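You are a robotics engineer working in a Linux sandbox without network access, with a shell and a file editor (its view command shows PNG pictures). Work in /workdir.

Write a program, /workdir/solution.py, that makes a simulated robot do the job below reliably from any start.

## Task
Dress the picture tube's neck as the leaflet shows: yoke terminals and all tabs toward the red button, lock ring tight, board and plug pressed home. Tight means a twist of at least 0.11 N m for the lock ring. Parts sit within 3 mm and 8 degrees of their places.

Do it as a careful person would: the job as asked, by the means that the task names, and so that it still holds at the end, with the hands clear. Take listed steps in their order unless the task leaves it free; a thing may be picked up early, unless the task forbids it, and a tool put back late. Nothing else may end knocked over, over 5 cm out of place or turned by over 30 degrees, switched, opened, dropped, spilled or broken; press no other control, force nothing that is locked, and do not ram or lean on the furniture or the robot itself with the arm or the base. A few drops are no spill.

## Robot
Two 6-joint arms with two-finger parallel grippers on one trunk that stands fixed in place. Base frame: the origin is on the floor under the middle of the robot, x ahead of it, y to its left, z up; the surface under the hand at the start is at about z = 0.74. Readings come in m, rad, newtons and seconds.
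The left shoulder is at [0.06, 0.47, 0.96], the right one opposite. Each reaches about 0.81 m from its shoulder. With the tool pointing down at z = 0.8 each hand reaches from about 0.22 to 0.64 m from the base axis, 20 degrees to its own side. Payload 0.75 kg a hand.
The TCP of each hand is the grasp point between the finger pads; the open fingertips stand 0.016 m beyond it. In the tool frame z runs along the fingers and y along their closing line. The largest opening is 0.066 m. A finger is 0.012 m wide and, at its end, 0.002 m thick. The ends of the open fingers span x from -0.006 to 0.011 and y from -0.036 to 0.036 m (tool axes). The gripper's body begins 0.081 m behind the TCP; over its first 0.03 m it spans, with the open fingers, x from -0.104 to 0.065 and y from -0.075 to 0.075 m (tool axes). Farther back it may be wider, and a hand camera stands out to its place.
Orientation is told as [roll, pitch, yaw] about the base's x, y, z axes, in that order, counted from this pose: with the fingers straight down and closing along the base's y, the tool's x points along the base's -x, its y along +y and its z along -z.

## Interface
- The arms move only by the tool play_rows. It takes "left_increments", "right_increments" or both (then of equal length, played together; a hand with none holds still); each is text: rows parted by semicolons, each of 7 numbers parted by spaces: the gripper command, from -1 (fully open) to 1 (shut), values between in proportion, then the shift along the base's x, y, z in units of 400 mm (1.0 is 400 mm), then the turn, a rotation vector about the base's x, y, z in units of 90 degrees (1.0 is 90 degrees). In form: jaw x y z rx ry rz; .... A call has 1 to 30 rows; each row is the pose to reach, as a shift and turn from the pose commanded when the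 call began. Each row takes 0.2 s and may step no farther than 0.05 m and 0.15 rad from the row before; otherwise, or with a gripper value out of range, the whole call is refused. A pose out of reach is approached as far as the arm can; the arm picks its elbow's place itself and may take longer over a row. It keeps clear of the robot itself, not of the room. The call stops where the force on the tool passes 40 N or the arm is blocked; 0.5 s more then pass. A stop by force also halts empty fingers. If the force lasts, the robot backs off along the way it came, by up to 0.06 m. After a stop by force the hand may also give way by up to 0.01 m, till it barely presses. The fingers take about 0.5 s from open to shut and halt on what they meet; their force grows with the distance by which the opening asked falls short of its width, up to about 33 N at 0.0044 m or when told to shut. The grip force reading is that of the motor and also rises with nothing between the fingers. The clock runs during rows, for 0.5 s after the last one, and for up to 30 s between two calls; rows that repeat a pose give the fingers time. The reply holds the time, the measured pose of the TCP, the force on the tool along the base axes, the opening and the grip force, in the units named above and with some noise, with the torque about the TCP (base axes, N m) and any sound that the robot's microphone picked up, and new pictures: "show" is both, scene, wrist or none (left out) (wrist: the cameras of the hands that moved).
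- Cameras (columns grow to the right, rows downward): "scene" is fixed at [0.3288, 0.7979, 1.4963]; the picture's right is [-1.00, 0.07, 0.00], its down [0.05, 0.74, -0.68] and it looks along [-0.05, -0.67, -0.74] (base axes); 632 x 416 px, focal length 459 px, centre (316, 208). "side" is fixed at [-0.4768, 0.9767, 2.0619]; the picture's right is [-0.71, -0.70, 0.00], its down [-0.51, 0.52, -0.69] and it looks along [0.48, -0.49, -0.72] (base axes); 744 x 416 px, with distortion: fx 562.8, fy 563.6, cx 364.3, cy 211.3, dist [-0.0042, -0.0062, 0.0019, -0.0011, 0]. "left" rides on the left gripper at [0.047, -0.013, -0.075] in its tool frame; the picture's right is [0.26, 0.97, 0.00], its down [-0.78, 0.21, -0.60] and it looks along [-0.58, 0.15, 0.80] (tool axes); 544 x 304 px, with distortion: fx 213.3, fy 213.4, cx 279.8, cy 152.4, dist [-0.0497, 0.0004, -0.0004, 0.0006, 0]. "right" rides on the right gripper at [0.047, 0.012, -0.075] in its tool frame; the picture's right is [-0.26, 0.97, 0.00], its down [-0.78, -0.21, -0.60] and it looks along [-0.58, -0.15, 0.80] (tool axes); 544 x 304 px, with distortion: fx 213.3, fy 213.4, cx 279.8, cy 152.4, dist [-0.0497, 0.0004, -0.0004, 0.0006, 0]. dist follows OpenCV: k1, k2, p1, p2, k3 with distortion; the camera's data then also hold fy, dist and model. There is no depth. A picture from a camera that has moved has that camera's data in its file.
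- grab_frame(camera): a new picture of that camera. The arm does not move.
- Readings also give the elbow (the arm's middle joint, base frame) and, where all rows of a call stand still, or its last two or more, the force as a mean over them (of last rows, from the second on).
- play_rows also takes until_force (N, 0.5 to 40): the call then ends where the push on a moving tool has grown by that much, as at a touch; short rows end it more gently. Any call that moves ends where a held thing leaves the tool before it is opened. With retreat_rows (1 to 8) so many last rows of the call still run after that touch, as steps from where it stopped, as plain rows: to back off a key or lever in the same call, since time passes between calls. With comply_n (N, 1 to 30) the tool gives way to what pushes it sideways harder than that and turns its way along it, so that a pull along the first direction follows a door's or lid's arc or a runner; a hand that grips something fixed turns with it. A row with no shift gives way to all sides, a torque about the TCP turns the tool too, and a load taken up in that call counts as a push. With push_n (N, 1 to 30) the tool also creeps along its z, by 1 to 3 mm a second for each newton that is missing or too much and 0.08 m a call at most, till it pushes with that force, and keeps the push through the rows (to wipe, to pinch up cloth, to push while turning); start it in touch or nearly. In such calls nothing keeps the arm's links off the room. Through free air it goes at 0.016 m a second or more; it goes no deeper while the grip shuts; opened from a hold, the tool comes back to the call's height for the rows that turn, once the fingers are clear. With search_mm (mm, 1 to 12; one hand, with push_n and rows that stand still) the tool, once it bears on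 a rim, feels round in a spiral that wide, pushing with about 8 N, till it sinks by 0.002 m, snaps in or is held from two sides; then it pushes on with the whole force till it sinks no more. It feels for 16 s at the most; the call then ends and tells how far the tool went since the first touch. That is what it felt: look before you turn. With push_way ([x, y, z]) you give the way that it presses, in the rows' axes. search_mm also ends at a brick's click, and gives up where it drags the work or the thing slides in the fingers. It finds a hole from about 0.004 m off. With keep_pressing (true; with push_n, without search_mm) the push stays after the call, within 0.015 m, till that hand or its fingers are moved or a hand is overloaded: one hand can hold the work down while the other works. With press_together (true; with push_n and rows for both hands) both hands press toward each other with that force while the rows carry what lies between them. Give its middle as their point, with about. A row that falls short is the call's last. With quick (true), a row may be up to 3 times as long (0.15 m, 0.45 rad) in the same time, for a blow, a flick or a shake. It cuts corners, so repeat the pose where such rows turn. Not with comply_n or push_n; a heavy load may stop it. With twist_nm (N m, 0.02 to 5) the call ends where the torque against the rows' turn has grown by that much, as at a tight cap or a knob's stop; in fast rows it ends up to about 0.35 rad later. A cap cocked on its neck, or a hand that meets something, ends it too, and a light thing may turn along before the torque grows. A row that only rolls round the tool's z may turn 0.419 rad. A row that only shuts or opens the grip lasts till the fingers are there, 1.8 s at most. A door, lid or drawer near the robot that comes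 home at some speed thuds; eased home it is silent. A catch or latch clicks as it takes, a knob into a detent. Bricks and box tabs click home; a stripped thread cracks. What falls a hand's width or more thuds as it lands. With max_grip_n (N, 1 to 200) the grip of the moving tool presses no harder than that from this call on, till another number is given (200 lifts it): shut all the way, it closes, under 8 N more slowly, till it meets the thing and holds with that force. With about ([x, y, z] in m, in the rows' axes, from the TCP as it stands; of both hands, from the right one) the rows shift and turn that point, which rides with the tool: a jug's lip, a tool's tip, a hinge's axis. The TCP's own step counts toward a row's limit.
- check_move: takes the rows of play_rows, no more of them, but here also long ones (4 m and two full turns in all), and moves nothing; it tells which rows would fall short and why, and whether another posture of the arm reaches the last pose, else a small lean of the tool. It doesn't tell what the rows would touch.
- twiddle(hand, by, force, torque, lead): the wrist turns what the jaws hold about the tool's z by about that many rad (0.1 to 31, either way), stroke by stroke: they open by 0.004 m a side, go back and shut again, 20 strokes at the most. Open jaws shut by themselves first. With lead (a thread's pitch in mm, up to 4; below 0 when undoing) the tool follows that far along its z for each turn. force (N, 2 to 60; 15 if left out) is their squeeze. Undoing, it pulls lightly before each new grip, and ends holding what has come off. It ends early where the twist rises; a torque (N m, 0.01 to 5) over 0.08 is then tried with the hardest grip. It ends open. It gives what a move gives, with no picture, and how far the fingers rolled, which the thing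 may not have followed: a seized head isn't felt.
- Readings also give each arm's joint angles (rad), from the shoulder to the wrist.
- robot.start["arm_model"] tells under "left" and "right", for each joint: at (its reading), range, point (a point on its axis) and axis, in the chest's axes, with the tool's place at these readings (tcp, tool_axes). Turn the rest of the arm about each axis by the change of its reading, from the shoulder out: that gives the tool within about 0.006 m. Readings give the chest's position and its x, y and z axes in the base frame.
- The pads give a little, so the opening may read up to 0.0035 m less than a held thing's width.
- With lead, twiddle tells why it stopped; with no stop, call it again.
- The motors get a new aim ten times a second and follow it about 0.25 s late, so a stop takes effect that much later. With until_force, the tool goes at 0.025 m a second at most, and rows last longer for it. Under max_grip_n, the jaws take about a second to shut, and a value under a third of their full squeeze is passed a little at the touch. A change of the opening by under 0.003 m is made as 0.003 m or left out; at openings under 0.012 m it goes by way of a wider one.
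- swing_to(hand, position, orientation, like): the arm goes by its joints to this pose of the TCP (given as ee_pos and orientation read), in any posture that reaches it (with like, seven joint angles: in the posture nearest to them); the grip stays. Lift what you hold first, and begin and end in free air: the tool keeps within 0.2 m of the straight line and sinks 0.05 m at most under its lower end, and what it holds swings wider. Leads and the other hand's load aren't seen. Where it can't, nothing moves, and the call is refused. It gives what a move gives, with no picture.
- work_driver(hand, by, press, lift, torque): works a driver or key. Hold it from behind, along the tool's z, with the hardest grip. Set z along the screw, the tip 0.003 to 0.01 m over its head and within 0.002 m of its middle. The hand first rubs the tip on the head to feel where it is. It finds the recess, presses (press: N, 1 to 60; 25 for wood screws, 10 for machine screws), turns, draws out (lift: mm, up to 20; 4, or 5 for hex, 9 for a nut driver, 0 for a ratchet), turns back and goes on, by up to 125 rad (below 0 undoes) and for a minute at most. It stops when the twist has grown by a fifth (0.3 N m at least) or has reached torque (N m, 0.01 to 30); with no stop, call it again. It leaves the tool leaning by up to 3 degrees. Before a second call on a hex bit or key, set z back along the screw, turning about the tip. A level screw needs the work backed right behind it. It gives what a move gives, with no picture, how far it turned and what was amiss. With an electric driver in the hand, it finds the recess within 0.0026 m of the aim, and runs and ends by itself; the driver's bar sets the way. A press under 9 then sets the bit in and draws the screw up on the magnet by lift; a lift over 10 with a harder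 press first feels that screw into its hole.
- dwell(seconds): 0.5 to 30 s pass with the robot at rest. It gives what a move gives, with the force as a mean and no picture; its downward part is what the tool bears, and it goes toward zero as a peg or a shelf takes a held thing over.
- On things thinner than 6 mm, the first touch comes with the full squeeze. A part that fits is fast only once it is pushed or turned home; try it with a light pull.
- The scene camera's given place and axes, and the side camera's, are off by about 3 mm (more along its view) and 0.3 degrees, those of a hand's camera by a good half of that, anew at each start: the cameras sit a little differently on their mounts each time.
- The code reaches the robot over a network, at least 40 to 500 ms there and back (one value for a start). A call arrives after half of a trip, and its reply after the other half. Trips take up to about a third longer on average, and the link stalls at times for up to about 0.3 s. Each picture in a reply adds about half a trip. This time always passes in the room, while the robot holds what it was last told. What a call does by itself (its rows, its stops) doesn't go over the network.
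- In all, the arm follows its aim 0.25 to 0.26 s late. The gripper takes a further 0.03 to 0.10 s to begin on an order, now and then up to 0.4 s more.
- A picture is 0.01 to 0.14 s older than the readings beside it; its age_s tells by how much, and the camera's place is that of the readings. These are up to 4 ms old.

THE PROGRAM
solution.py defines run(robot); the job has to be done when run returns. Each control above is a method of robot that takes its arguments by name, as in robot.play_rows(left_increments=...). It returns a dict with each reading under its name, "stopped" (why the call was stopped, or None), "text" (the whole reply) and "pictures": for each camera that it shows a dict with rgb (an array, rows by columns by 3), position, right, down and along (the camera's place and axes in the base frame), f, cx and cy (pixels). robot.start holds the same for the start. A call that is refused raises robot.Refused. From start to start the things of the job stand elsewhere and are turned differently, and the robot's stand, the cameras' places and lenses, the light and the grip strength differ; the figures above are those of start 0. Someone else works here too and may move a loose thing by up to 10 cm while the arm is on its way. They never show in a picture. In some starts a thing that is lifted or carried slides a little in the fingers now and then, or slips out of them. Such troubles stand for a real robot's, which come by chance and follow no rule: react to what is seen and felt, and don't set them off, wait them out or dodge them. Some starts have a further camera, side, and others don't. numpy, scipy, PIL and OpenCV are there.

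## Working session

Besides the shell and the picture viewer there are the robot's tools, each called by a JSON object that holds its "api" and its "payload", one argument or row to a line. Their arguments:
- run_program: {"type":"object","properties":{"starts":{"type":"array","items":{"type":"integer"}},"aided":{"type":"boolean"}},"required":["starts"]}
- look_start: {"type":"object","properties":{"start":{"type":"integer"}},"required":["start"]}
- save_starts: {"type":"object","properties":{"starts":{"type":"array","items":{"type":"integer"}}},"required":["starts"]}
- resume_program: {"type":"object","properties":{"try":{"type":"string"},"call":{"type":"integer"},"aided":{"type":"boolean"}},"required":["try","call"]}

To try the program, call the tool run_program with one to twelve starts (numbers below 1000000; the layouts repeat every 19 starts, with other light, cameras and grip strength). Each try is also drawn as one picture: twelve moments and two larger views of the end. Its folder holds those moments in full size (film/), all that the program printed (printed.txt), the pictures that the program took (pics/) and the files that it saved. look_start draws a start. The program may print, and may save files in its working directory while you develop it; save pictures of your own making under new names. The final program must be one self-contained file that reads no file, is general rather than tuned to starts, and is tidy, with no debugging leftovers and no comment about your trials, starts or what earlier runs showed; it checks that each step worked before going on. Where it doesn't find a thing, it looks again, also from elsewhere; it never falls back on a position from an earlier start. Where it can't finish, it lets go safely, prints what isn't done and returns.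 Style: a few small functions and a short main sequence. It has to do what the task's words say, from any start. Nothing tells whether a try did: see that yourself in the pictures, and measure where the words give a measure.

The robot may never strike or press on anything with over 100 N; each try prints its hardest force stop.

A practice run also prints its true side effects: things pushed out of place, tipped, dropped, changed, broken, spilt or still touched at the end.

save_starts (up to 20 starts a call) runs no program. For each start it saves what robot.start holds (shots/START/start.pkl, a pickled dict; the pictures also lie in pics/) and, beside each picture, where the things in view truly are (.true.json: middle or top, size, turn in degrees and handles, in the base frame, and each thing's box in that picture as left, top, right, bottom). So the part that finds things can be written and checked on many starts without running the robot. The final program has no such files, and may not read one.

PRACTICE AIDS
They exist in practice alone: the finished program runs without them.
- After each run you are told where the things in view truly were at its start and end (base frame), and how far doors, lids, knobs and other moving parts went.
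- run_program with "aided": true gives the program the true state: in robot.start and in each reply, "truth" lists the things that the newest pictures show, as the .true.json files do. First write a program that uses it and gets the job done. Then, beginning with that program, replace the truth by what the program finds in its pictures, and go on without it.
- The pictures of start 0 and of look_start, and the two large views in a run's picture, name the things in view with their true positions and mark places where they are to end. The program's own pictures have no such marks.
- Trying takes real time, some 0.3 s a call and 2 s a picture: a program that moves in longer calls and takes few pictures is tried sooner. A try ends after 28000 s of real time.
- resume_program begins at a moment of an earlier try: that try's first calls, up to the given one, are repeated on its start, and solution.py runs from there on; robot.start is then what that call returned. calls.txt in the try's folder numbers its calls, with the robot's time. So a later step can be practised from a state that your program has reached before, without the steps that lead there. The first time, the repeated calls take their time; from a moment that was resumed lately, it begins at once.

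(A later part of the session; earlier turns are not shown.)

```bash
cd /workdir; cat src/20_arm.py
```

```text
# ---------------------------------------------------------------- the arms

JOINTS = [0, 1, 3, 4, 5, 6]
OPEN = 0.066
FINGERTIP = np.array([3, 0, 16]) * MM
# Spread of the reading errors: joint zeros, sag of three joints, base shift, camera mount.
ERROR_SPREAD = np.array([12, 15, 15, 40, 50, 40, 8, 6, 3, 12, 12, 12, 1.5, 1.5, 1.5, 3, 3, 3]) * MM
# Torque (N m) on each joint from the upper arm, the forearm and the hand when they stick out level.
GRAVITY = np.array([[0, 6.9, 0, 0, 0, 0], [0, 4.1, 4.1, 0, 0, 0], [0, 0.8, 0.8, 0, 0.8, 0]])
COMPLIANCE = 0.0027  # rad for each N m
FRICTION = np.array([4, 2, 2, 2.3, 2.5, 6.5]) * MM
NEGLIGIBLE = np.array([0.8, 0.8, 1, 1.5, 1.5, 4]) * MM


def camera_pose(picture):
    axes = np.column_stack([picture["right"], picture["down"], picture["along"]])
    return frame(picture["position"], Rotation.from_matrix(axes).as_matrix())


class Kinematics:
    """Where one arm is at given joint readings, allowing for the errors of those readings."""

    def __init__(self, start, name):
        model = start["arm_model"][name]
        points = np.array(model["point"])[JOINTS]
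        upper = points[2] - points[1]
        self.name, self.side = name, np.sign(model["axis"][0][2])
        self.shoulder = points[1] + start["chest position"]
        self.upper, self.fore, self.hand = length(np.array([upper, points[4] - points[2], model["tcp"] - points[4]]))
        self.crank = np.arctan2(upper @ turn(Z, self.side * model["at"][0])[:, 0], upper[2]) - model["at"][1]
        self.limits = np.array(model["range"])[JOINTS].T
        self.errors = np.zeros(len(ERROR_SPREAD))
        tool = self.forward(np.array(start[name + "_joint angles"])[JOINTS])
        self.mount = inverse(tool) @ camera_pose(start["pictures"][name])

    def links(self, q):
        """Elbow, wrist and tool axes at joint angles q."""
        q = np.moveaxis(q, -1, 0)
        swivel = turn(Z, self.side * q[0])
        elbow = self.shoulder + self.upper * (swivel @ turn(Y, q[1] + self.crank))[..., 2]
        forearm = swivel @ turn(Y, q[1] + q[2])
        axes = forearm @ turn(Z, self.side * q[3]) @ turn(Y, q[4]) @ turn(Z, self.side * q[5])
        return elbow, elbow + self.fore * forearm[..., 2], axes

    def forward(self, q):
        _, wrist, axes = self.links(q)
        return frame(wrist + self.hand * axes[..., 2], axes)

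    def backward(self, pose, roll):
        """Joint angles for a tool pose, with the elbow up and the forearm's roll nearest to the given one."""
        w = np.moveaxis(spot(pose) - self.hand * pose[..., :3, 2] - self.shoulder, -1, 0)
        cosine = (np.square(w).sum(0) - self.upper ** 2 - self.fore ** 2) / (2 * self.upper * self.fore)
        bend, bearing = np.arccos(np.clip(cosine, -1, 1)), np.arctan2(w[1], w[0])
        rise = np.arctan2(np.hypot(w[0], w[1]), w[2]) - np.arctan2(self.fore * np.sin(bend), self.upper + self.fore * cosine)
        m = turn(Y, -rise - bend) @ turn(Z, -bearing) @ pose[..., :3, :3]
        flip = np.where(np.cos(self.side * np.arctan2(m[..., 1, 2], m[..., 0, 2]) - roll) < 0, -1, 1)
        return np.stack([self.side * bearing, rise - self.crank, bend + self.crank,
                         self.side * np.arctan2(flip * m[..., 1, 2], flip * m[..., 0, 2]),
                         flip * np.arccos(np.clip(m[..., 2, 2], -1, 1)),
                         self.side * np.arctan2(flip * m[..., 2, 1], -flip * m[..., 2, 0])], -1)

    def levers(self, q):
        """How far the upper arm, the forearm and the hand stick out, as shares of their lengths."""
        return np.sin(q @ np.array([[0, 0, 0], [1, 1, 1], [0, 1, 1], [0, 0, 0], [0, 0, 1], [0, 0, 0]]) + self.crank * X)

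    def offsets(self, q, errors):
        return errors[..., :6] + (errors[..., 6:9] * self.levers(q)) @ np.eye(6)[[1, 2, 4]]

    def tool_at(self, q, errors=None):
        """Where the tool truly is when the joints read q."""
        errors = self.errors if errors is None else errors
        return shifted(self.forward(q + self.offsets(q, errors)), errors[..., 9:12])

    def camera_at(self, q, errors=None):
        errors = self.errors if errors is None else errors
        return self.tool_at(q, errors) @ self.mount @ nudge(errors[..., 12:])

    def joints_for(self, pose, roll=0.0):
        """The readings at which the tool is truly at the pose."""
        q = self.backward(shifted(pose, -self.errors[9:12]), roll)
        return q - self.offsets(q - self.errors[:6], self.errors)

    def room(self, q):
        """How far (rad) joint angles are from their limits and from a stretched elbow."""
        limits = np.minimum(q - self.limits[0], self.limits[1] - q).min(-1)
        return np.minimum(limits, (q[..., 2] - self.crank - 0.16) / 2)


class Arm(Kinematics):
    """One arm in motion. It aims past its goal by the sag and the friction of its joints, and learns both."""

    def __init__(self, robot, name):
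        super().__init__(robot.start, name)
        self.robot, self.jaw, self.sounds = robot, -1.0, ""
        self.read(robot.start)
        self.aim, self.looks, self.tints = self.q, [], []
        self.lag, self.friction = np.zeros(6), FRICTION.copy()
        self.held, self.grip = None, frame()

    @property
    def pose(self):
        return self.tool_at(self.q)

    @property
    def eye(self):
        """The camera's pose in the tool frame."""
        return self.mount @ nudge(self.errors[12:])

    def read(self, reply):
        self.reply = reply
        self.q = np.array(reply[self.name + "_joint angles"])[JOINTS]
        self.width = reply[self.name + "_gripper_width"]
        self.sounds += reply.get("heard") or ""
        return not reply["stopped"]

    def aims(self, q, way):
        """What to command so that joints which move this way (1, -1, or 0 at rest) come to q."""
        load = self.levers(q) @ GRAVITY
        return q + self.lag - COMPLIANCE * load + way * (self.friction + COMPLIANCE / 2 * abs(load))

    def pressing(self, q, newtons):
        """What to command so that the fingers, pointing straight down at q, press on what is under them."""
        levers = length((spot(self.forward(q)) - [self.shoulder, self.links(q)[0]])[:, :2]) @ np.eye(6)[1:3]
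        return self.aims(q, np.sign(levers)) + COMPLIANCE * newtons * levers

    def play(self, aims, **options):
        start, poses = self.forward(self.aim), self.forward(np.array(aims))
        turns = Rotation.from_matrix(poses[:, :3, :3] @ start[:3, :3].T).as_rotvec()
        rows = np.column_stack([np.full(len(poses), self.jaw), (spot(poses) - spot(start)) / 0.4, turns / (np.pi / 2)])
        text = ";".join(" ".join(f"{value:.6f}" for value in row) for row in rows)
        try:
            done = self.read(self.robot.play_rows(**{self.name + "_increments": text}, **options))
        except self.robot.Refused as refusal:
            raise Trouble(f"a move of the {self.name} arm was refused: {refusal}") from None
        self.aim = aims[-1] if done else self.q
        return done

    def swing(self, q):
        """Go by the joints, through free air. Rows can do that too, but not by way of a straight wrist."""
        aim = self.aims(q, np.sign(q - self.q) * (abs(q - self.q) > 0.02))
        pose = self.forward(aim)
        angles = Rotation.from_matrix(pose[:3, :3] @ hand_axes(0).T).as_euler("xyz")
        try:
            reply = self.robot.swing_to(hand=self.name, position=spot(pose).tolist(), orientation=angles.tolist(),
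                                        like=np.insert(aim, 2, 0).tolist())
        except self.robot.Refused:
            if min(self.q[4] * np.sign(q[4]), abs(q[4])) < 0.2:
                raise Trouble(f"the {self.name} arm cannot swing on from here") from None
            path = np.linspace(self.q, q, 3 + int(abs(q - self.q).sum() / 0.07))[1:]
            return all(self.follow(part) for part in np.array_split(path, 1 + len(path) // 26))
        self.aim = aim
        return self.read(reply)

    def near(self, goal):
        """The joint readings for a pose close by."""
        return self.q + wrap(self.joints_for(goal, self.q[3]) - self.q)

    def line(self, goal, step):
        """Joint readings along the straight way to a pose."""
        change = offset(self.pose, goal)
        count = min(int(max(length(change[:3]) / step, length(change[3:]) / 0.05)) + 1, 26)
        path = self.joints_for(self.pose @ nudge(np.linspace(change / count, change, count)), self.q[3])
        path += np.round((self.q - path[0]) / (2 * np.pi)) * 2 * np.pi
        if self.room(path).min() < -0.04 or abs(np.diff(path, axis=0, prepend=[self.q])).max() > 0.5:
            raise Trouble(f"the {self.name} arm cannot go straight on from here")
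        return path

    def go(self, goal, step=10 * MM, **options):
        """Go straight to a pose."""
        return self.follow(self.line(goal, step), **options)

    def follow(self, path, free=True, **options):
        """Go by way of these joint readings. In free air the joints are then eased, so that they do not creep on."""
        last, way, aims = self.q, np.zeros(6), []
        for q in path:
            moved = abs(q - last) > NEGLIGIBLE
            way, last = np.where(moved, np.sign(q - last), way), np.where(moved, q, last)
            aims.append(self.aims(last, way))
        if not self.play(aims + aims[-1:] * 2 + [self.aims(last, 0)] * free, **options):
            return False
        if free:
            short = np.clip(last - self.q, -12 * MM, 12 * MM) * abs(way)
            self.lag += 0.5 * short
            self.friction = np.clip(self.friction + 0.15 * short * way, FRICTION - 2 * MM, FRICTION + 5 * MM)
        return True

    def settle(self, goal, within=0.7 * MM):
        """Go to a pose and correct till the readings agree with it."""
        for attempt in range(8):
            distance, angle = gap(self.pose, goal)
            if max(distance, angle * 0.06) < within * (1 + attempt / 8):
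                return
            if not self.go(goal):
                raise Trouble(f"the {self.name} arm was stopped: {self.reply['stopped']}")
        if gap(self.pose, goal)[0] > within + 3 * MM:
            raise Trouble(f"the {self.name} arm does not get to its place")

    def wiggle(self, goal, calls=2, radius=1.5 * MM):
        """Creep straight to a pose while the wrist goes round in small circles, so that a tight fit finds its way in."""
        for path in np.split(np.linspace(self.q, self.near(goal), 24 * calls), calls):
            phase = np.arange(24) * np.pi / 3
            size = radius / self.hand * np.minimum(np.minimum(np.arange(1, 25), np.arange(23, -1, -1)) / 2, 1)
            path[:, 3] += size * np.sin(phase) / np.sin(path[:, 4])
            path[:, 4] += size * np.cos(phase)
            self.follow(path)

    def roll(self, angle):
        """Turn the last joint to this angle."""
        path = np.linspace(self.q, np.append(self.q[:5], angle), 2 + int(abs(angle - self.q[5]) / 0.13))[1:]
        for part in np.array_split(path, 1 + len(path) // 23):
            self.follow(part)

    def open_to(self, opening, newtons=200):
        self.jaw = float(np.clip(1 - 2 * opening / OPEN, -1, 1))
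        self.play([self.aim] * 3, max_grip_n=newtons)

    def refine(self, given):
        """Sharpen the joint readings with a camera pose, which is free of their steps but has a bias of its own."""
        def tools(bias):
            true = frame(spot(cameras) + bias[:, None, :3], rot(bias[:, None, 3:6]) @ cameras[:, :3, :3])
            return true @ inverse(self.mount @ nudge(bias[:, None, 6:]))

        self.looks.append((self.forward(self.q), given))
        read, cameras = np.array(self.looks).swapaxes(0, 1)
        errors, slopes = linearise(lambda bias: offset(read, tools(bias)) * [5, 5, 5, 1, 1, 1], 12)
        bias = -np.linalg.lstsq(np.vstack([slopes.reshape(-1, 12), 0.7 * np.eye(6, 12)]),
                                np.append(errors, np.zeros(6)), rcond=None)[0]
        self.q = self.q + wrap(self.backward(tools(bias[None])[0, -1], self.q[3]) - self.q)
        self.mount = self.mount @ nudge(bias[6:])

    def look(self):
        """A new picture from the hand's camera, with the fingers marked as hiding what is behind them."""
        picture = self.robot.grab_frame(camera=self.name)["pictures"][self.name]
        self.refine(camera_pose(picture))
        view = View(picture, self)
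        view.hide(fingers(self.width, 2), inverse(self.eye))
        return view
```

```bash
cd /workdir; cat src/30_vision.py src/40_map.py
```

```text
# ---------------------------------------------------------------- seeing

# Colours are told by the logarithms of red / green, of green / blue and of the brightness.
# Hues: angle, its spread, least strength. Greys: least and most brightness, least red / green, most strength.
HUES = {"red": (8, 20, 0.6), "orange": (54, 14, 0.8), "yellow": (84, 13, 0.8), "green": (135, 25, 0.5),
        "blue": (-132, 25, 0.42), "wood": (66, 20, 0.4), "brass": (70, 20, 0.33), "copper": (38, 20, 0.3),
        "felt": (115, 30, 0.25)}
GREYS = {"black": (0, 4.25, -0.1, 0.15), "dark": (0, 4.0, -1, 0.3), "slate": (3.4, 4.45, -0.09, 0.15),
         "grey": (3.9, 5.15, -0.09, 0.15), "glass": (4.35, 6, -0.13, 0.17), "cream": (4.4, 6, -0.07, 0.26),
         "white": (4.4, 6, -0.1, 0.2)}
MAT_COLOUR = np.array([96, 102, 98])
EDGE_NOISE = 0.6


def tones(rgb):
    red, green, blue = np.moveaxis(np.log(rgb + 6), -1, 0)
    return red - green - 0.12, green - blue - 0.12, (red + green + blue) / 3


def likeness(rgb, colour):
    """How well colours match a named one, from 0 to 1."""
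    a, b, light = tones(rgb)
    if colour in HUES:
        hue, spread, least = HUES[colour]
        off = abs(wrap(np.arctan2(b, a) - hue * DEG)) / DEG
        return ramp(off, spread * 1.4, spread * 0.7) * ramp(np.hypot(a, b), least * 0.75, least * 1.15)
    if colour in GREYS:
        low, high, warm, most = GREYS[colour]
        bright = ramp(light, 4.3, 5.25) if colour == "white" else ramp(np.minimum(light - low, high - light), -0.15, 0.15)
        return bright * ramp(a, warm - 0.035, warm + 0.035) * ramp(np.hypot(a, b), most + 0.05, most - 0.05)
    return 0 * light


def balanced(rgb, samples):
    """A picture scaled so that the job board has its usual colour. samples: the board's pixels in this camera so far."""
    pixels = rgb[::9, ::9].reshape(-1, 3)
    a, b, light = tones(pixels)
    samples.append(pixels[(abs(a + 0.21) < 0.11) & (abs(b + 0.11) < 0.12) & (abs(light - 4.65) < 0.45)])
    pixels = np.concatenate(samples[:12])
    return rgb * (MAT_COLOUR / np.median(pixels, 0)).astype(np.float32) if len(pixels) > 50 else rgb


class View:
    """A picture with its lens. Points and poses given to it are in the camera's frame."""

    def __init__(self, picture, arm=None):
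        self.arm, self.q = arm, arm and arm.q
        self.pose = arm.camera_at(self.q) if arm else camera_pose(picture)
        self.focal = np.array([picture["f"], picture.get("fy", picture["f"])])
        self.centre = np.array([picture["cx"], picture["cy"]])
        self.lens = picture.get("dist", np.zeros(5))
        rgb = balanced(cv2.GaussianBlur(picture["rgb"].astype(np.float32), (0, 0), 0.7), arm.tints if arm else [])
        self.image = np.dstack([rgb, np.ones(rgb.shape[:2], np.float32)])

    def hide(self, shape, pose):
        """Mark the part of the picture that a shape covers as unseen."""
        rows, columns = self.image.shape[:2]
        flat = (np.stack(np.meshgrid(np.arange(1, columns, 3), np.arange(1, rows, 3)), -1) - self.centre) / self.focal
        straight = flat
        for _ in range(3):
            straight = flat / (1 + self.lens[0] * np.square(straight).sum(-1, keepdims=True))
        rays = np.dstack([straight, np.ones(flat.shape[:2])])
        free = np.isinf(cast(rays.reshape(-1, 3), [(shape, pose)])[0]).reshape(flat.shape[:2])
        self.image[..., 3] *= cv2.resize(free.astype(np.float32), (columns, rows))

    def project(self, points):
        flat = points[..., :2] / np.maximum(points[..., 2:], MM)
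        k1, k2, p1, p2, k3 = self.lens
        r = np.minimum(np.square(flat).sum(-1, keepdims=True), 4)
        scale = 1 + r * (k1 + r * (k2 + r * k3)) + 2 * (flat @ [p2, p1])[..., None]
        return (flat * scale + r * [p2, p1]) * self.focal + self.centre

    def sample(self, pixels):
        """Colours at a grid of pixels, and whether they are seen."""
        values = cv2.remap(self.image, np.clip(pixels, -9, 9999).astype(np.float32), None, cv2.INTER_LINEAR)
        return values[..., :3], values[..., 3] > 0.9


def match(view, shape, guesses, plane, reach):
    """Slide each guess over a plane, up to reach either way: its best score by colours, and its pose there."""
    points = apply(guesses[::3], shape.points).reshape(-1, 3)
    shadow = points * (spot(plane) @ plane[:3, 2] / (points @ plane[:3, 2]))[:, None]
    half = min(abs(apply(inverse(plane), shadow)).max(), 1.6 * shape.size) + 6 * MM
    cells = 18 if reach > half / 2 else 30
    step, rim, side = half / cells, int(reach / half * cells) + 1, 2 * cells + 1
    ticks = np.arange(-cells - rim, cells + rim + 1) * step
    grid = np.stack(np.meshgrid(ticks, ticks, indexing="ij"), -1) @ plane[:3, :2].T + spot(plane)
    rgb, seen = view.sample(view.project(grid))
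    likes = {colour: likeness(rgb, colour) * seen for colour in shape.colours}
    if max(like.sum() for like in likes.values()) < 0.03 * side ** 2:
        return np.zeros(len(guesses)), guesses
    rays = grid[rim:-rim, rim:-rim].reshape(-1, 3)
    colours = np.array([cast(rays, [(shape, guess)])[1] for guess in guesses]).reshape(-1, side, side)
    scores, weights = 0.0, 1e-6
    for colour, like in likes.items():
        inside = colours == colour
        around = ndimage.maximum_filter(inside, (1, *[1 + 2 * (cells // 9)] * 2)) & ~inside
        within, beside = np.split(mean_under(like, seen, np.concatenate([inside, around])), 2, axis=1)
        weight = np.sqrt(inside.sum((1, 2)))
        scores, weights = scores + weight * (within - beside), weights + weight.mean()
    places = np.column_stack(np.divmod(scores.argmax(0), 2 * rim + 1))
    return scores.max(0) / weights, shifted(guesses, (places - rim) * step @ plane[:3, :2].T)


def mean_under(values, seen, masks):
    """Mean of the seen values under each mask, for every place of the mask."""
    masks = masks.astype(np.float32)
    total, count = (np.array([cv2.matchTemplate(image.astype(np.float32), mask, cv2.TM_CCORR).ravel() for mask in masks]).T
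                    for image in (values, seen))
    return total / np.maximum(count, 0.7 * masks.sum((1, 2)) + 1e-6)


def expected_edges(view, shape, pose, others):
    """Points of a shape where the colour should change. With each: whether it is on a lower rim, whether on a
    round solid, its pixel, the edge's normal there, and the colours before and after."""
    eye = spot(inverse(pose))
    rows = []
    for solid in (solid for solid in shape.solids if solid.rounding is not None):
        for points, along in solid.edges(eye, max(2.5 * length(eye - shape.level * Z) / view.focal[0], MM)):
            across = unit(np.cross(points - eye, along))
            square = np.where(along[:, 2] > 0.5, abs(across).sum(1) if isinstance(solid, Block) else 1,
                              abs(across[:, 2]) + length(across[:, :2]))
            rows.append(np.column_stack([points, along, across, solid.rounding * MM * (square - 1),
                                         points[:, 2] < solid.low + 1e-6, np.full(len(points), isinstance(solid, Pipe))]))
    points, along, across, cut, lower, circular = np.hsplit(np.concatenate(rows), [3, 6, 9, 10, 11])
    reach = length(points - eye)
    (deep_a, a), (deep_b, b) = (cast(apply(pose, points + sign * across * reach[:, None] / view.focal[0]),
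                                     [(shape, pose), *others]) for sign in (-0.4, 0.4))
    points = points + across * cut * np.clip(30 * (np.minimum(deep_a, 2) - np.minimum(deep_b, 2)), -1, 1)[:, None]
    pixels, ahead, aside = (view.project(apply(pose, points + 0.1 * MM * way)) for way in (0, along, across))
    normals = unit(ahead - pixels)[:, ::-1] * [-1, 1]
    normals *= np.sign(((aside - pixels) * normals).sum(1))[:, None]
    keep = (a != b) & (np.maximum(deep_a, deep_b) > 1 - MM / reach)
    keep &= view.sample(pixels[:, None] + normals[:, None] * np.array([[-3], [3]]))[1].all(1)
    return [values[keep] for values in (points, lower, circular, pixels, normals, a, b)]


def find_edges(view, pixels, normals, before, after, width):
    """How far along each normal the one colour turns into the other, and whether it does."""
    ticks = np.arange(-width - 3, width + 3.1, 0.5)
    rgb, seen = view.sample(pixels[:, None] + normals[:, None] * ticks[:, None])
    profile = np.zeros(seen.shape)
    for colour in {*before, *after}:
        profile += likeness(rgb, colour) * (1.0 * (before == colour) - (after == colour))[:, None]
    total, middle = np.cumsum(profile, 1), np.arange(6, len(ticks) - 6)
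    steps = (total[:, middle - 1] - total[:, middle - 6] - total[:, middle + 5] + total[:, middle]) / 5
    contrast = length(np.log(rgb[:, middle - 3] + 6) - np.log(rgb[:, middle + 3] + 6))
    steps += 0.3 * ramp(contrast, 0.1, 0.7) - 0.15 * abs(ticks[middle]) / width
    steps *= seen[:, middle - 4] & seen[:, middle + 4]
    rough = ticks[middle[steps.argmax(1)]]
    fine = rough
    for _ in range(2):
        rgb = view.sample(pixels[:, None] + normals[:, None] * (fine[:, None] + np.arange(-2.5, 2.6, 0.5))[..., None])[0]
        change = rgb[:, :1] - rgb[:, -1:]
        share = np.clip(((rgb - rgb[:, -1:]) * change).sum(2) / (np.square(change).sum(2) + 1e-6), 0, 1)
        fine = fine - 2.5 + (share[:, 1:] + share[:, :-1]).sum(1) / 4
    return fine, (steps.max(1) > 0.35) & (abs(fine - rough) < 1.8) & (length(change[:, 0]) > 9)


@dataclass
class Sighting:
    """A pose in a camera's frame. For a nudge of it, base + slope @ nudge is the misfit to the picture."""
    arm: "Arm"
    q: np.ndarray
    pose: np.ndarray
    base: np.ndarray
    slope: np.ndarray
    count: int  # edge points that the picture bears out
    share: float  # the same as a share of those that should show

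    def misfit(self, view, pose):
        """The misfit for a pose in the base frame."""
        return self.base + offset(view.pose @ self.pose, pose) @ self.slope.T


def fit(view, shape, guess, spread, pivot, others=(), widths=(5, 3, 2)):
    """Fit a shape's edges to the picture. spread: how far off the guess may be, in the pivot's frame on the shape."""
    state, spread = np.zeros(8), np.append(spread, [0.3, 0.6])

    def placed(change):
        return guess @ pivot @ nudge(change) @ inverse(pivot)

    def misfit(poses, extras):
        """Edges look a little swollen, and dark lower rims a little high: two extra unknowns."""
        local = np.where(circular, points @ turn(Z, heading(inverse(pose) @ poses)), points)
        model = view.project(apply(poses, local + lower * MM * Z * (0.5 + extras[:, 1, None, None])))
        return ((model - pixels) * normals).sum(-1) + extras[:, :1] * outward

    for width in widths:
        pose = placed(state)
        points, lower, circular, pixels, normals, before, after = expected_edges(view, shape, pose, others)
        if len(points) < 12:
            return None
        shift, found = find_edges(view, pixels, normals, before, after, width)
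        if found.sum() < 10:
            return None
        outward = (1.0 * np.isin(before, shape.colours) - np.isin(after, shape.colours))[found]
        pixels = pixels + normals * shift[:, None]
        points, lower, circular, pixels, normals = (v[found] for v in (points, lower, circular, pixels, normals))
        for scale in (width / 2, width / 3, width / 5):
            errors, slopes = linearise(lambda step: misfit(placed(state + step), (state + step)[:, 6:]), 8)
            weights = 1 / np.hypot(1, errors / scale) / EDGE_NOISE
            state -= np.linalg.lstsq(np.vstack([slopes * weights[:, None], np.diag(1 / spread)]),
                                     np.append(errors * weights, state / spread), rcond=None)[0]
    best = placed(state)
    errors, slopes = linearise(lambda step: misfit(best @ nudge(step[:, 2:]), state[6:] + step[:, :2]), 8)
    prior = np.column_stack([np.eye(2, 8), state[6:]]) / spread[6:, None]
    root = np.linalg.qr(np.vstack([np.column_stack([slopes, errors]) * weights[:, None], prior]), "r")[2:8, 2:]
    count = (abs(errors) < 0.9).sum()
    return Sighting(view.arm, view.q, best, *blurred(root, best, points.mean(0)), count, count / len(found))


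def blurred(root, pose, middle):
    """Base and slope of a fit, weakened by what the camera's pose and the shape round the middle may be off."""
    ray = middle - spot(inverse(pose))
    doubt = np.diag([(0.15 * MM + 0.001 * length(ray)) ** 2] * 3 + [(0.8 * DEG) ** 2] * 3)
    doubt[:3, :3] += np.outer(ray, ray) * 0.008 ** 2
    slope = np.hstack([root[:, :3], root[:, 3:6] + root[:, :3] @ (middle @ SKEW).reshape(3, 3)])
    root = np.linalg.solve(np.linalg.cholesky(np.eye(6) + slope @ doubt @ slope.T), root)
    return root[:, 6], root[:, :6]


def pads_seen(view, pose):
    """How much lighter than its surroundings the board is where its solder pads would be. They tell its ends apart."""
    points = SOLDER_PADS[:, None] + 3 * MM * np.array([0 * X, X, Y, -X, -Y])
    rgb, seen = view.sample(view.project(apply(inverse(view.pose) @ pose, points)))
    return np.mean(tones(rgb)[2] @ [1, -0.25, -0.25, -0.25, -0.25] * seen.all(1))


def share_seen(view, shape, pose, others):
    """How much of a shape, posed in the base frame, is near enough, in the picture and not behind other things."""
    points = apply(inverse(view.pose) @ pose, shape.points[::1 + len(shape.points) // 60])
    if view.arm and length(points).min() > 0.38:
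        return 0.0
    return np.mean(view.sample(view.project(points)[None])[1][0] & (cast(points, others)[0] > 0.97))

# ---------------------------------------------------------------- where things are

MAT = 0.748
LEVELS = MAT + np.array([0, 8, -8]) * MM  # the job board, the rests on it, the table beside it
FLAT = np.array([60 * MM, 60 * MM, 0.2 * MM, 0.2 * DEG, 0.2 * DEG, 1.0])
LOOSE = np.array([60 * MM, 60 * MM, 8 * MM, 15 * DEG, 15 * DEG, 1.0])


def lying(name):
    """How a thing lies on a spot at the origin."""
    return frame((-8 * MM, 0, 6 * MM), turn(Y, np.pi / 2)) if name == "plug" else frame()


@functools.cache
def attitudes(name):
    """Rotations that cover all the ways in which a thing could lie. Rings look the same upside down."""
    shape, step = SHAPES[name], 22.5 * DEG
    return np.array([turn(Z, toward) @ turn(Y, tip) @ turn(Z, spin)
                     for tip in np.arange(5 if shape.height < 13 * MM else 9) * step
                     for toward in np.linspace(0, 2 * np.pi, 1 + int(15.5 * np.sin(tip) + 0.01), endpoint=False)
                     for spin in np.arange(0, max(shape.period, step) - 1e-6, step)])


@dataclass(eq=False)
class Mark:
    """A thing at rest, seen in one picture or more. spread: how far it may be from the expected pose."""
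    name: str
    pose: np.ndarray
    expected: np.ndarray
    spread: np.ndarray
    sightings: list = field(default_factory=list)
    votes: np.ndarray = 0.0  # how well the pictures so far agree with each way that it might be turned
    examined: bool = False  # whether close pictures have settled how it lies

    @property
    def shape(self):
        return SHAPES[self.name]

    @property
    def middle(self):
        return spot(self.pose @ frame(self.shape.level * Z))

    def note(self, sighting):
        """Keep a sighting in place of any from the same spot, and only so many in all."""
        kept = [s for s in self.sightings if s.arm is not sighting.arm or abs(s.q - sighting.q).max() > 0.04]
        self.sightings = kept[:8] + kept[8:][-8:] + [sighting]

    def reset(self, pose):
        """Start afresh at another pose."""
        self.pose, self.expected, self.sightings = pose, pose, []

    def seen_in(self, view):
        return any(sighting.q is view.q for sighting in self.sightings)

    def lay_flat(self):
        """Take the thing to lie flat from now on, if it nearly does on one of the known levels."""
        foot = self.pose @ inverse(lying(self.name))
        level = LEVELS[abs(LEVELS - foot[2, 3]).argmin()]
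        if abs(level - foot[2, 3]) < 3.5 * MM and slant(foot) < 6 * DEG:
            self.expected, self.spread = upright([*foot[:2, 3], level], heading(foot)) @ lying(self.name), FLAT


def level_offset(mark, pose):
    """Like offset, but in level axes whichever way the thing lies."""
    level = frame(spot(mark.expected))
    return offset(level, pose @ inverse(mark.expected) @ level)


def sighting_misfits(arm, pairs):
    """Misfits of (mark, sighting) pairs, and their slopes along the arm's errors and the marks' nudges."""
    marks, seen, base, slope, q = map(np.array, zip(*[(mark.pose, s.pose, s.base, s.slope, s.q) for mark, s in pairs]))

    def misfit(steps):
        cameras = arm.camera_at(q, arm.errors + steps[:, None, 6:])
        return base + (slope @ offset(cameras @ seen, marks @ nudge(steps[:, None]))[..., None])[..., 0]

    return linearise(misfit, 6 + len(arm.errors))


def adjust(arms, marks, rounds=2):
    """Find the poses of the marks and the arms' reading errors that explain all sightings best."""
    count = len(ERROR_SPREAD)
    slots = {mark: 2 * count + 6 * i + np.arange(6) for i, mark in enumerate(marks)}
    for _ in range(rounds):
        matrix, pull = np.zeros((2 * count + 6 * len(marks),) * 2), np.zeros(2 * count + 6 * len(marks))

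        def add(columns, errors, slopes, weight=1.0):
            matrix[np.ix_(columns, columns)] += weight * slopes.T @ slopes
            pull[columns] += weight * slopes.T @ errors

        for mark in marks:
            add(slots[mark], *linearise(lambda step: level_offset(mark, mark.pose @ nudge(step)) / mark.spread, 6))
        for i, arm in enumerate(arms):
            own = i * count + np.arange(count)
            add(own, arm.errors / ERROR_SPREAD, np.diag(1 / ERROR_SPREAD))
            pairs = [(mark, s) for mark in marks for s in mark.sightings if s.arm is arm]
            for (mark, _), errors, slopes in zip(pairs, *sighting_misfits(arm, pairs)) if pairs else ():
                add(np.append(slots[mark], own), errors, slopes, 1 / np.sqrt(1 + errors @ errors / 8))
        step = -np.linalg.solve(matrix, pull)
        for i, arm in enumerate(arms):
            arm.errors = arm.errors + step[i * count:(i + 1) * count]
        for mark in marks:
            mark.pose = mark.pose @ nudge(step[slots[mark]] * [1, 1, 1, 1, 1, mark.shape.period != ROUND])
```

```bash
cd /workdir; cat src/50_bench.py src/55_ways.py
```

```text
# ---------------------------------------------------------------- the bench

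ORDER = ["cushion", "yoke", "red ring", "red ring", "spacer", "blue ring", "blue ring", "spacer",
         "yellow ring", "yellow ring", "lock ring", "board", "plug"]
MAGNETS = ["red ring", "blue ring", "yellow ring"]
ON_RESTS = {"cushion", "spacer", *MAGNETS}
TILE = 0.1
TILES = np.array(list(itertools.product(np.arange(0.23, 0.6, TILE), np.arange(-0.55, 0.7, TILE), [MAT])))


class Bench:
    """What stands where, as far as the cameras have shown it."""

    def __init__(self, robot):
        self.robot = robot
        self.arms = [Arm(robot, name) for name in ("left", "right")]
        self.marks, self.loose, self.stack = [], [], []
        self.fixtures = [(PLATFORM, frame())]
        self.rough, self.setbacks, self.last_seen = True, 0, TILES.mean(0)

    @property
    def tube(self):
        return next((mark for mark in self.stack + self.loose if mark.name == "tube"), None)

    @property
    def top(self):
        return max(mark.pose[2, 3] + mark.shape.height for mark in self.stack)

    def on_neck(self, pose):
        return length(spot(pose - self.tube.pose)[:2]) < 20 * MM

    def missing(self):
        found = [mark.name for mark in self.loose + self.stack] + [arm.held for arm in self.arms]
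        return [name for name in dict.fromkeys(["tube"] + ORDER) if found.count(name) < (["tube"] + ORDER).count(name)]

    def standing(self, without=None):
        """Shapes and poses of all that stands on the table."""
        things = [(mark.shape, mark.pose) for mark in self.loose + self.stack if mark is not without]
        return things + self.fixtures + ([(LEAFLET, frame(spot(self.tube.pose)))] if self.tube else [])

    def room_at(self, place, without=None):
        """How far a place on the table is from the nearest thing."""
        return min(shape.distance(pose, place[None] + 5 * MM * Z)[0] for shape, pose in self.standing(without))

    def scenery(self, view, without=None):
        """The same in a camera's frame, with what its hand holds."""
        camera, arm = inverse(view.pose), view.arm
        held = [(SHAPES[arm.held], inverse(arm.eye) @ arm.grip)] if arm and arm.held else []
        return [(shape, camera @ pose) for shape, pose in self.standing(without)] + held

    def add(self, group, name, pose, spread, sightings=()):
        mark = Mark(name, pose, pose, spread, [s for s in sightings if s.arm])
        self.marks.append(mark)
        group.append(mark)
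        return mark

    def update(self, *views):
        self.marks = [mark for mark in self.marks if mark.sightings or mark in self.loose + self.stack]
        adjust(self.arms, self.marks, 4 if self.rough else 2)
        for view in (view for view in views if view.arm):
            view.pose = view.arm.camera_at(view.q)
        for mark in self.loose:
            if mark.spread is LOOSE and len(mark.sightings) > 2 and not self.rough:
                mark.lay_flat()

    def slide(self, view, name, pose, reach, step=20 * DEG):
        """Scores by colours for a thing near a pose, for each way of turning it, and its poses."""
        shape, camera = SHAPES[name], inverse(view.pose)
        plane = frame(spot(pose @ frame(shape.level * Z)))
        period = 2 * np.pi if name == "plug" else shape.period
        yaws = wrap(np.arange(0, period - 1e-6, step), period) if period else np.zeros(1)
        scores, poses = match(view, shape, camera @ plane @ upright(0 * Z, yaws) @ inverse(plane) @ pose, camera @ plane, reach)
        return scores, view.pose @ poses

    def best_slide(self, *arguments):
        return max(zip(*self.slide(*arguments)), key=lambda found: found[0])

    def measure(self, view, name, pose, others, flat):
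        """Fit a thing that stands near a pose to a picture."""
        spread = [4 * MM, 4 * MM, 2 * MM, 2 * DEG, 2 * DEG, 10 * DEG] if flat else \
            [4 * MM, 4 * MM, 8 * MM, 8 * DEG, 8 * DEG, 10 * DEG]
        level = inverse(pose) @ frame(spot(pose @ frame(SHAPES[name].level * Z)))
        sighting = fit(view, SHAPES[name], inverse(view.pose) @ pose, spread, level, others)
        return sighting if sighting and sighting.share > 0.5 else None

    def recheck(self, view, mark):
        """Measure a loose thing anew, turn it the way that the pictures favour, or strike it off if it is gone."""
        others = self.scenery(view, mark)
        seen = share_seen(view, mark.shape, mark.pose, others)
        if seen < 0.55:
            return
        scores, poses = self.slide(view, mark.name, mark.pose, 45 * MM if self.rough else 9 * MM)
        mark.votes = 0.8 * mark.votes + scores * (seen / length(spot(view.pose) - mark.middle)) ** 3
        best = 0 if mark.examined else mark.votes.argmax()
        flat = mark.spread is FLAT and not self.rough
        if scores[best] > 0.2 and (sighting := self.measure(view, mark.name, poses[best], others, flat)):
            if gap(mark.pose, poses[best])[1] > 30 * DEG:
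                self.rough or print("   turned", mark.name, round(scores[best], 2), gap(mark.pose, poses[best])[1] / DEG)  # dev
                mark.reset(poses[best])
                mark.votes = np.roll(mark.votes, -best)
            mark.note(sighting)
        elif seen > 0.9 and scores.max() < 0.15 and not self.rough:
            self.loose.remove(mark)
            print("   lost", mark.name, scores.max())  # dev

    def observe(self, view, wholly=False):
        """Take in a hand's picture: measure the things in it anew, and look for those that are missing.
        Of the parts on the neck only the yoke and the uppermost are measured, unless the stack is wanted wholly."""
        for mark in list(self.loose):
            self.recheck(view, mark)
        for mark in self.stack:
            wanted = mark.name in ("tube", "yoke") or mark is self.stack[-1] or wholly and mark.name in MAGNETS
            if wanted and length(spot(view.pose) - mark.middle) < 0.4:
                if sighting := self.measure(view, mark.name, mark.pose, self.scenery(view, mark), True):
                    mark.note(sighting)
        self.update(view)
        for mark in self.loose:
            if not self.rough and mark.seen_in(view) and length(mark.sightings[-1].misfit(view, mark.pose)) > 12:
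                print("   shifted", mark.name, length(mark.sightings[-1].misfit(view, mark.pose)))  # dev
                mark.sightings, mark.spread, mark.examined = mark.sightings[-1:], LOOSE, False
                self.update(view)
        self.discover([view], [name for name in self.missing() if not self.rough or name in ["tube", *MAGNETS]])
        return view

    def stack_shift(self, view):
        """How far beside its mapped place the tube with its parts stands, going by this picture alone."""
        slopes, errors = [np.diag(1 / np.array([1.2, 1.2, 0.8])) / MM], [np.zeros(3)]
        for mark in self.stack:
            for s in (s for s in mark.sightings if s.q is view.q):
                errors.append(s.misfit(view, mark.pose))
                slopes.append(s.slope[:, :3] @ mark.pose[:3, :3].T)
                VERBOSE and print("      ", mark.name, round(s.share, 2), errors[-1] @ errors[-1])  # dev
        return -np.linalg.lstsq(np.vstack(slopes), np.concatenate(errors), rcond=None)[0]

    def candidates(self, view, name):
        """Poses anywhere in a picture where the colours suggest a thing."""
        for tile in TILES:
            near = not view.arm or length(tile - spot(view.pose)) < 0.43
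            if near and (not self.tube or length(tile - self.tube.middle) < 0.55):
                pose = frame(tile + 8 * MM * Z * (name in ON_RESTS)) @ lying(name)
                score, pose = self.best_slide(view, name, pose, TILE / 2, np.pi)
                for _ in range(2 * (score > 0.25)):
                    score, pose = self.best_slide(view, name, pose, SHAPES[name].size / 4 + 3 * MM)
                if score > 0.4 and share_seen(view, SHAPES[name], pose, self.scenery(view)) > 0.8:
                    yield pose

    def discover(self, views, names):
        """Search whole pictures for things. The tall yoke is believed first, then what the pictures agree on best."""
        finds = []
        for view, name in itertools.product(views, names if self.tube else {"tube"} & {*names}):
            for pose in self.candidates(view, name):
                if not any(name == find[1] and length(spot(pose - find[2])) < 10 * MM for find in finds):
                    scores = [self.best_slide(other, name, pose, 12 * MM)[0] for other in views
                              if share_seen(other, SHAPES[name], pose, self.scenery(other)) > 0.7]
                    finds += [(sum(scores) / (len(scores) + 0.2), name, pose, view)]
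        wanted = set(names)
        for score, name, pose, view in sorted(finds, key=lambda find: (find[1] != "yoke", -find[0])):
            taken = any(length((mark.middle - spot(pose))[:2]) < max(mark.shape.radius, SHAPES[name].radius) / 2
                        for mark in self.loose + self.stack)
            if score > 0.33 and name in wanted and not taken:
                if sighting := self.measure(view, name, pose, self.scenery(view), False):
                    self.add(self.loose, name, pose, FLAT if self.rough else LOOSE, [sighting])
                    wanted -= {name} - {*self.missing()}
                    self.rough or print("   found", name, round(score, 2), spot(pose) * 1e3, heading(pose) / DEG)  # dev
                    self.update(*views)

    def fit_together(self, views, mark, pose):
        """Fit a thing to several pictures: how much they bear it out, its pose, and the sightings."""
        for _ in range(3):
            pairs = [(view, sighting) for view in views
                     if (sighting := self.measure(view, mark.name, pose, self.scenery(view, mark), False))]
            errors, slopes = linearise(lambda steps: np.hstack(
                [steps / LOOSE] + [sighting.misfit(view, pose @ nudge(steps)) for view, sighting in pairs]), 6)
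            pose = pose @ nudge(-np.linalg.lstsq(slopes, errors, rcond=None)[0])
        support = sum(s.count * s.share ** 0.5 / np.hypot(1, length(s.misfit(view, pose)) / 20) for view, s in pairs)
        return support, pose, [sighting for _, sighting in pairs]

    def identify(self, views, mark):
        """Settle how a thing lies by trying every way on close pictures."""
        shape, middle, eyes = mark.shape, mark.middle, np.array([spot(view.pose) for view in views])
        for axes, reach in ((attitudes(mark.name)[::5], 35 * MM), (attitudes(mark.name), 7 * MM)):
            scores, rays = 0, []
            for view in views:
                camera = inverse(view.pose)
                score, poses = match(view, shape, camera @ frame(middle, axes) @ frame(-shape.level * Z),
                                     camera @ frame(middle), reach)
                scores = scores + score / len(views)
                rays.append(unit(spot(poses @ frame(shape.level * Z))) @ camera[:3, :3])
            across = np.eye(3) - np.einsum("vgi,vgj->gvij", rays, rays)
            middles = middle + np.linalg.solve(across.sum(1) + 0.01 * np.eye(3),
                                               np.einsum("gvij,vj->gi", across, eyes - middle)[..., None])[..., 0]
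            middle = middles[scores.argmax()]
        starts = []
        for i in np.argsort(-scores)[:60]:
            pose = frame(middles[i], axes[i]) @ frame(-shape.level * Z)
            starts += [pose] * all(gap(pose, other)[1] > 30 * DEG for other in starts)
        trials = [self.fit_together(views, mark, pose) for pose in starts[:10]]
        VERBOSE and print("   identify", [(round(t[0]), round(t[1][2, 2], 1)) for t in trials])  # dev
        _, mark.pose, mark.sightings = max(trials, key=lambda trial: trial[0])
        if mark.name == "board":
            flips = mark.pose @ upright(0 * Z, np.array([0, np.pi]))
            pose = max(flips, key=lambda pose: sum(pads_seen(view, pose) for view in views))
            print("   pads", [round(sum(pads_seen(view, pose) for view in views), 2) for pose in flips])  # dev
            _, mark.pose, mark.sightings = self.fit_together(views, mark, pose)
        mark.expected, mark.spread, mark.examined = mark.pose, LOOSE, True
        self.update()

    def review(self, views):
        """Measure everything again, now that the arms' errors are roughly known. Forget what only one picture shows."""
        self.update(*views)
        self.rough = False
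        for mark in self.marks:
            mark.sightings = []
        for mark in self.loose:
            for view in views:
                others = self.scenery(view, mark)
                if share_seen(view, mark.shape, mark.pose, others) > 0.55:
                    mark.sightings += filter(None, [self.measure(view, mark.name, mark.pose, others, mark.spread is FLAT)])
        self.loose = [mark for mark in self.loose if mark.sightings]
        self.update()


# ---------------------------------------------------------------- ways through the room

PARK = np.array([-0.1, -0.39, 1.8, 0, 1.73, 0])
# Where the left hand goes to see the table from a safe height: x, y, yaw and lean. The right hand mirrors it.
STATIONS = [(0.32, 0.42, 0, -20), (0.40, 0.40, -70, -15), (0.30, 0.30, 40, -15), (0.36, 0.24, -30, -25),
            (0.42, 0.28, -120, -5), (0.33, 0.14, -60, 0), (0.29, 0.15, 10, -10), (0.28, 0.05, -10, 0)]
SWEEP = np.array([0.6, 0.6, 0.5, 0.2, 0.2, 0.12])  # about how far the hand moves for a radian of each joint
DETOURS = np.array([[swivel, -rise, -bend, 0, 0, 0] for swivel in (0, -0.15, 0.15)
                    for rise, bend in ((0.15, 0), (0.3, 0), (0.5, 0), (0.3, -0.2), (0.5, -0.4), (0.1, 0.2))])


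def clearance(bench, arm, q, opening=None, without=None):
    """The least room that the arm has at any of these joint readings; with an opening, its fingers and load as well."""
    tool, (elbow, wrist, _) = arm.tool_at(q), arm.links(q)
    groups = [(apply(tool, HAND.points), 2 * MM), (np.linspace(elbow, wrist, 8), 42 * MM)]
    if opening is not None:
        groups.append((apply(tool, fingers(opening).points), 0))
        if arm.held and arm.held != without:
            groups.append((apply(tool @ arm.grip, SHAPES[arm.held].points), 0))
    points = np.concatenate([group.reshape(-1, 3) for group, _ in groups])
    margins = np.concatenate([np.full(group.size // 3, margin) for group, margin in groups])
    floor = points[:, 2] - LEVELS.min()
    if bench.tube:
        floor = np.minimum(floor, JOB_BOARD.distance(frame(spot(bench.tube.pose)), points))
    least = (floor - margins + 3 * MM * (margins == 0)).min()
    for shape, pose in bench.standing(without):
        near = length(points - spot(pose)) < shape.size + 0.08
        if near.any():
            least = min(least, (shape.distance(pose, points[near]) - margins[near]).min())
    return least


def stretch(a, b):
    """Joint readings, close together, from a to b."""
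    return np.linspace(a, b, 3 + int(abs(b - a) @ SWEEP / 0.02))


def route(bench, arm, goal):
    """Joint readings by way of which the arm gets to its goal with room to spare, or None."""
    @functools.cache
    def room(q):
        return clearance(bench, arm, np.array(q), arm.width)

    def detours(q):
        lifted = arm.joints_for(shifted(arm.tool_at(q), np.outer([0.04, 0.08, 0.14, 0.2], Z)), q[3])
        options = [*lifted, *(q + DETOURS), np.r_[q[0], PARK[1:3], q[3:]], PARK]
        return [q] + [option for option in options if arm.room(option) > 0 and room(tuple(option)) > 25 * MM]

    @functools.cache
    def clear(a, b):
        path = stretch(np.array(a), np.array(b))
        if a[4] * b[4] < 0:
            return clearance(bench, arm, path, arm.width) > 70 * MM
        near_end = min(room(a), room(b), 26 * MM) - 4 * MM
        return clearance(bench, arm, path[1:-1], arm.width) > near_end and \
            (len(path) < 10 or clearance(bench, arm, path[4:-4], arm.width) > 18 * MM)

    routes = [np.array([arm.q, a, b, goal]) for a, b in itertools.product(detours(arm.q), detours(goal))]
    for stops in sorted(routes, key=lambda stops: (abs(np.diff(stops, axis=0)) @ SWEEP).sum()):
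        if all(clear(*map(tuple, stops[i:i + 2])) for i in (0, 2, 1)):
            return stops[1:]
    return None


def swing_along(arm, goal):
    """Swing to the goal, in shorter parts where the tool would stray far from the straight line."""
    if abs(goal - arm.q).max() < 0.03:
        return
    path = spot(arm.forward(stretch(arm.q, goal)))
    straight = np.linspace(path[0], path[-1], len(path))
    if length(path - straight).max() > 0.13 or path[:, 2].min() < straight[:, 2].min() - 0.025:
        swing_along(arm, (arm.q + goal) / 2)
        swing_along(arm, goal)
    elif not arm.swing(goal):
        raise Trouble(f"the {arm.name} arm was stopped: {arm.reply['stopped']}")


def travel(bench, arm, goal):
    """Take an arm to these joint readings, with the other one out of the way."""
    for other in bench.arms:
        if other is not arm and abs(other.q - PARK).max() > 0.1 and goal is not PARK:
            travel(bench, other, PARK)
    stops = route(bench, arm, goal)
    if stops is None:
        raise Trouble(f"the {arm.name} arm finds no free way")
    for stop in stops:
        swing_along(arm, stop)


def park(bench):
    for arm in bench.arms:
        travel(bench, arm, PARK)


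def awkwardness(arm, q):
    """A cost for joint readings: high near the limits and near a straight wrist, endless past them."""
    room, bend = arm.room(q), abs(q[..., 4])
    return np.where((room > 0.03) & (bend > 0.15), ramp(room, 0.2, 0) ** 2 + ramp(bend, 0.45, 0.15) ** 2, np.inf)


def cheapest(costs, surcharge, tries=400):
    """Index and amount of the lowest cost, counting a surcharge that is dear to work out. The index may be None."""
    best, least = None, np.inf
    for flat in np.argsort(costs, axis=None)[:tries]:
        index = np.unravel_index(flat, costs.shape)
        if costs[index] >= least - 0.05:
            break
        if (total := costs[index] + surcharge(index)) < least:
            best, least = index, total
    return best, least


def unless(good):
    return 0.0 if good else np.inf


def tightness(bench, arm, q, opening, without=None, least=MM, roomy=25 * MM):
    """A cost for joint readings that bring the hand close to things, endless where it or the fingers touch them."""
    if clearance(bench, arm, q, opening, without) < least:
        return np.inf
    room = clearance(bench, arm, q, None, without)
    return 2 * ramp(room, roomy, 3 * MM) ** 2 + unless(room > 3 * MM)


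def inspect(bench, point, distance, toward, slope, arms=None, wholly=False):
    """Look at a point from a distance, as nearly as can be from the side given by a heading and at a slope."""
    arms = arms or bench.arms
    yaws, leans = np.meshgrid(np.arange(0, 360, 15) * DEG, np.arange(-36, 50, 12) * DEG)
    sight, axes = unit(np.array([-0.27, 0, 1])), hand_axes(yaws, leans)
    q = np.array([arm.joints_for(frame(point - axes @ (spot(arm.eye) + distance * sight), axes)) for arm in arms])
    wanted = -turn(Z, toward) @ turn(Y, np.pi / 2 - slope) @ Z
    costs = 3 * angle_between(axes @ sight, wanted) ** 2 + [
        awkwardness(arm, its) + 0.5 * (abs(arm.q - PARK).max() < 0.1) for arm, its in zip(arms, q)]
    best, _ = cheapest(costs, lambda i: unless(clearance(bench, arms[i[0]], q[i], arms[i[0]].width) > 20 * MM))
    if best is None:
        return None
    travel(bench, arms[best[0]], q[best])
    return bench.observe(arms[best[0]].look(), wholly)


# ---------------------------------------------------------------- looking for things

def glance(bench, arm):
    return bench.observe(arm.look())


def examine(bench, mark):
    """Look at a loose thing closely from three sides and settle how it lies. It is struck off if it is not there."""
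    first = np.pi / 2 * np.sign(mark.middle[1])
    views = [inspect(bench, mark.middle, 0.11 + 0.7 * mark.shape.size, first + side, 60 * DEG) for side in (0, 2.1, -2.1)]
    views = [view for view in views if view]
    if mark in bench.loose and views:
        bench.update(*views)
        bench.identify(views, mark)
        fitted = any(other.name == mark.name and length(other.middle - mark.middle) < 2 * MM for other in bench.stack)
        if fitted or len(mark.sightings) < len(views) / 2:
            bench.loose.remove(mark)
        print("   examined", mark.name, spot(mark.pose) * 1e3, "slant %.0f" % (slant(mark.pose) / DEG), [round(s.share, 2) for s in mark.sightings])  # dev


def search(bench, name, around):
    """Look over the table bit by bit, outward from a point, till no thing of this kind is missing."""
    tube = spot(bench.tube.pose)
    grid = [tube + (x, y, 0) for x in np.arange(-0.2, 0.21, 0.05) for y in np.arange(-0.45, 0.46, 0.05)]
    grid = [place for place in grid if bench.room_at(place) > -3 * MM]
    for side in (0, np.pi):
        places = sorted(grid, key=lambda place: length(place - around))
        while places and name in bench.missing():
            place = places.pop(0)
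            if view := inspect(bench, place, 0.24, np.arctan2(*(place - tube)[1::-1]) + side, 70 * DEG):
                places = [place for place in places if length(place - spot(view.pose)) > 0.31 or
                          share_seen(view, SHAPES[name], frame(place) @ lying(name), bench.scenery(view)) < 0.9]


def scan(bench, arm):
    """Pictures of an arm's half of the table from a safe height."""
    views = []
    for x, y, yaw, lean in STATIONS:
        swing_along(arm, arm.joints_for(frame((x, -arm.side * y, 0.99), hand_axes(-arm.side * yaw * DEG, lean * DEG))))
        views.append(glance(bench, arm))
    swing_along(arm, PARK)
    return views


def survey(bench):
    """Map the table, and learn the arms' reading errors on the way."""
    park(bench)
    bench.discover([View(bench.robot.grab_frame(camera="scene")["pictures"]["scene"])], ["tube"])
    views = [view for arm in bench.arms for view in scan(bench, arm)]
    bench.review(views)
    bench.discover(views, bench.missing() + ["holder"])
    bench.review(views)
    if not bench.tube:
        raise Lost("the picture tube is not to be seen")
    bench.stack.append(bench.loose.pop(bench.loose.index(bench.tube)))
    for arm, (side, slope) in itertools.product(bench.arms, ((0.2, 30), (1.2, 55), (2, 35))):
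        inspect(bench, spot(bench.tube.pose) + 0.13 * Z, 0.2, np.pi + arm.side * side, slope * DEG, [arm])
    for name in bench.missing():
        search(bench, name, spot(bench.tube.pose) + 0.2 * X)
    for mark in [mark for mark in bench.loose if mark.name == "plug"]:
        examine(bench, mark)
    for mark in list(bench.loose):
        if mark.name in ON_RESTS and mark.pose[2, 3] > MAT + 4 * MM:
            bench.fixtures.append((REST, upright([*mark.pose[:2, 3], LEVELS[1]], heading(bench.tube.pose))))
        elif mark.name == "holder":
            bench.fixtures.append((mark.shape, upright([*mark.pose[:2, 3], MAT], heading(mark.pose))))
            bench.loose.remove(mark)
```

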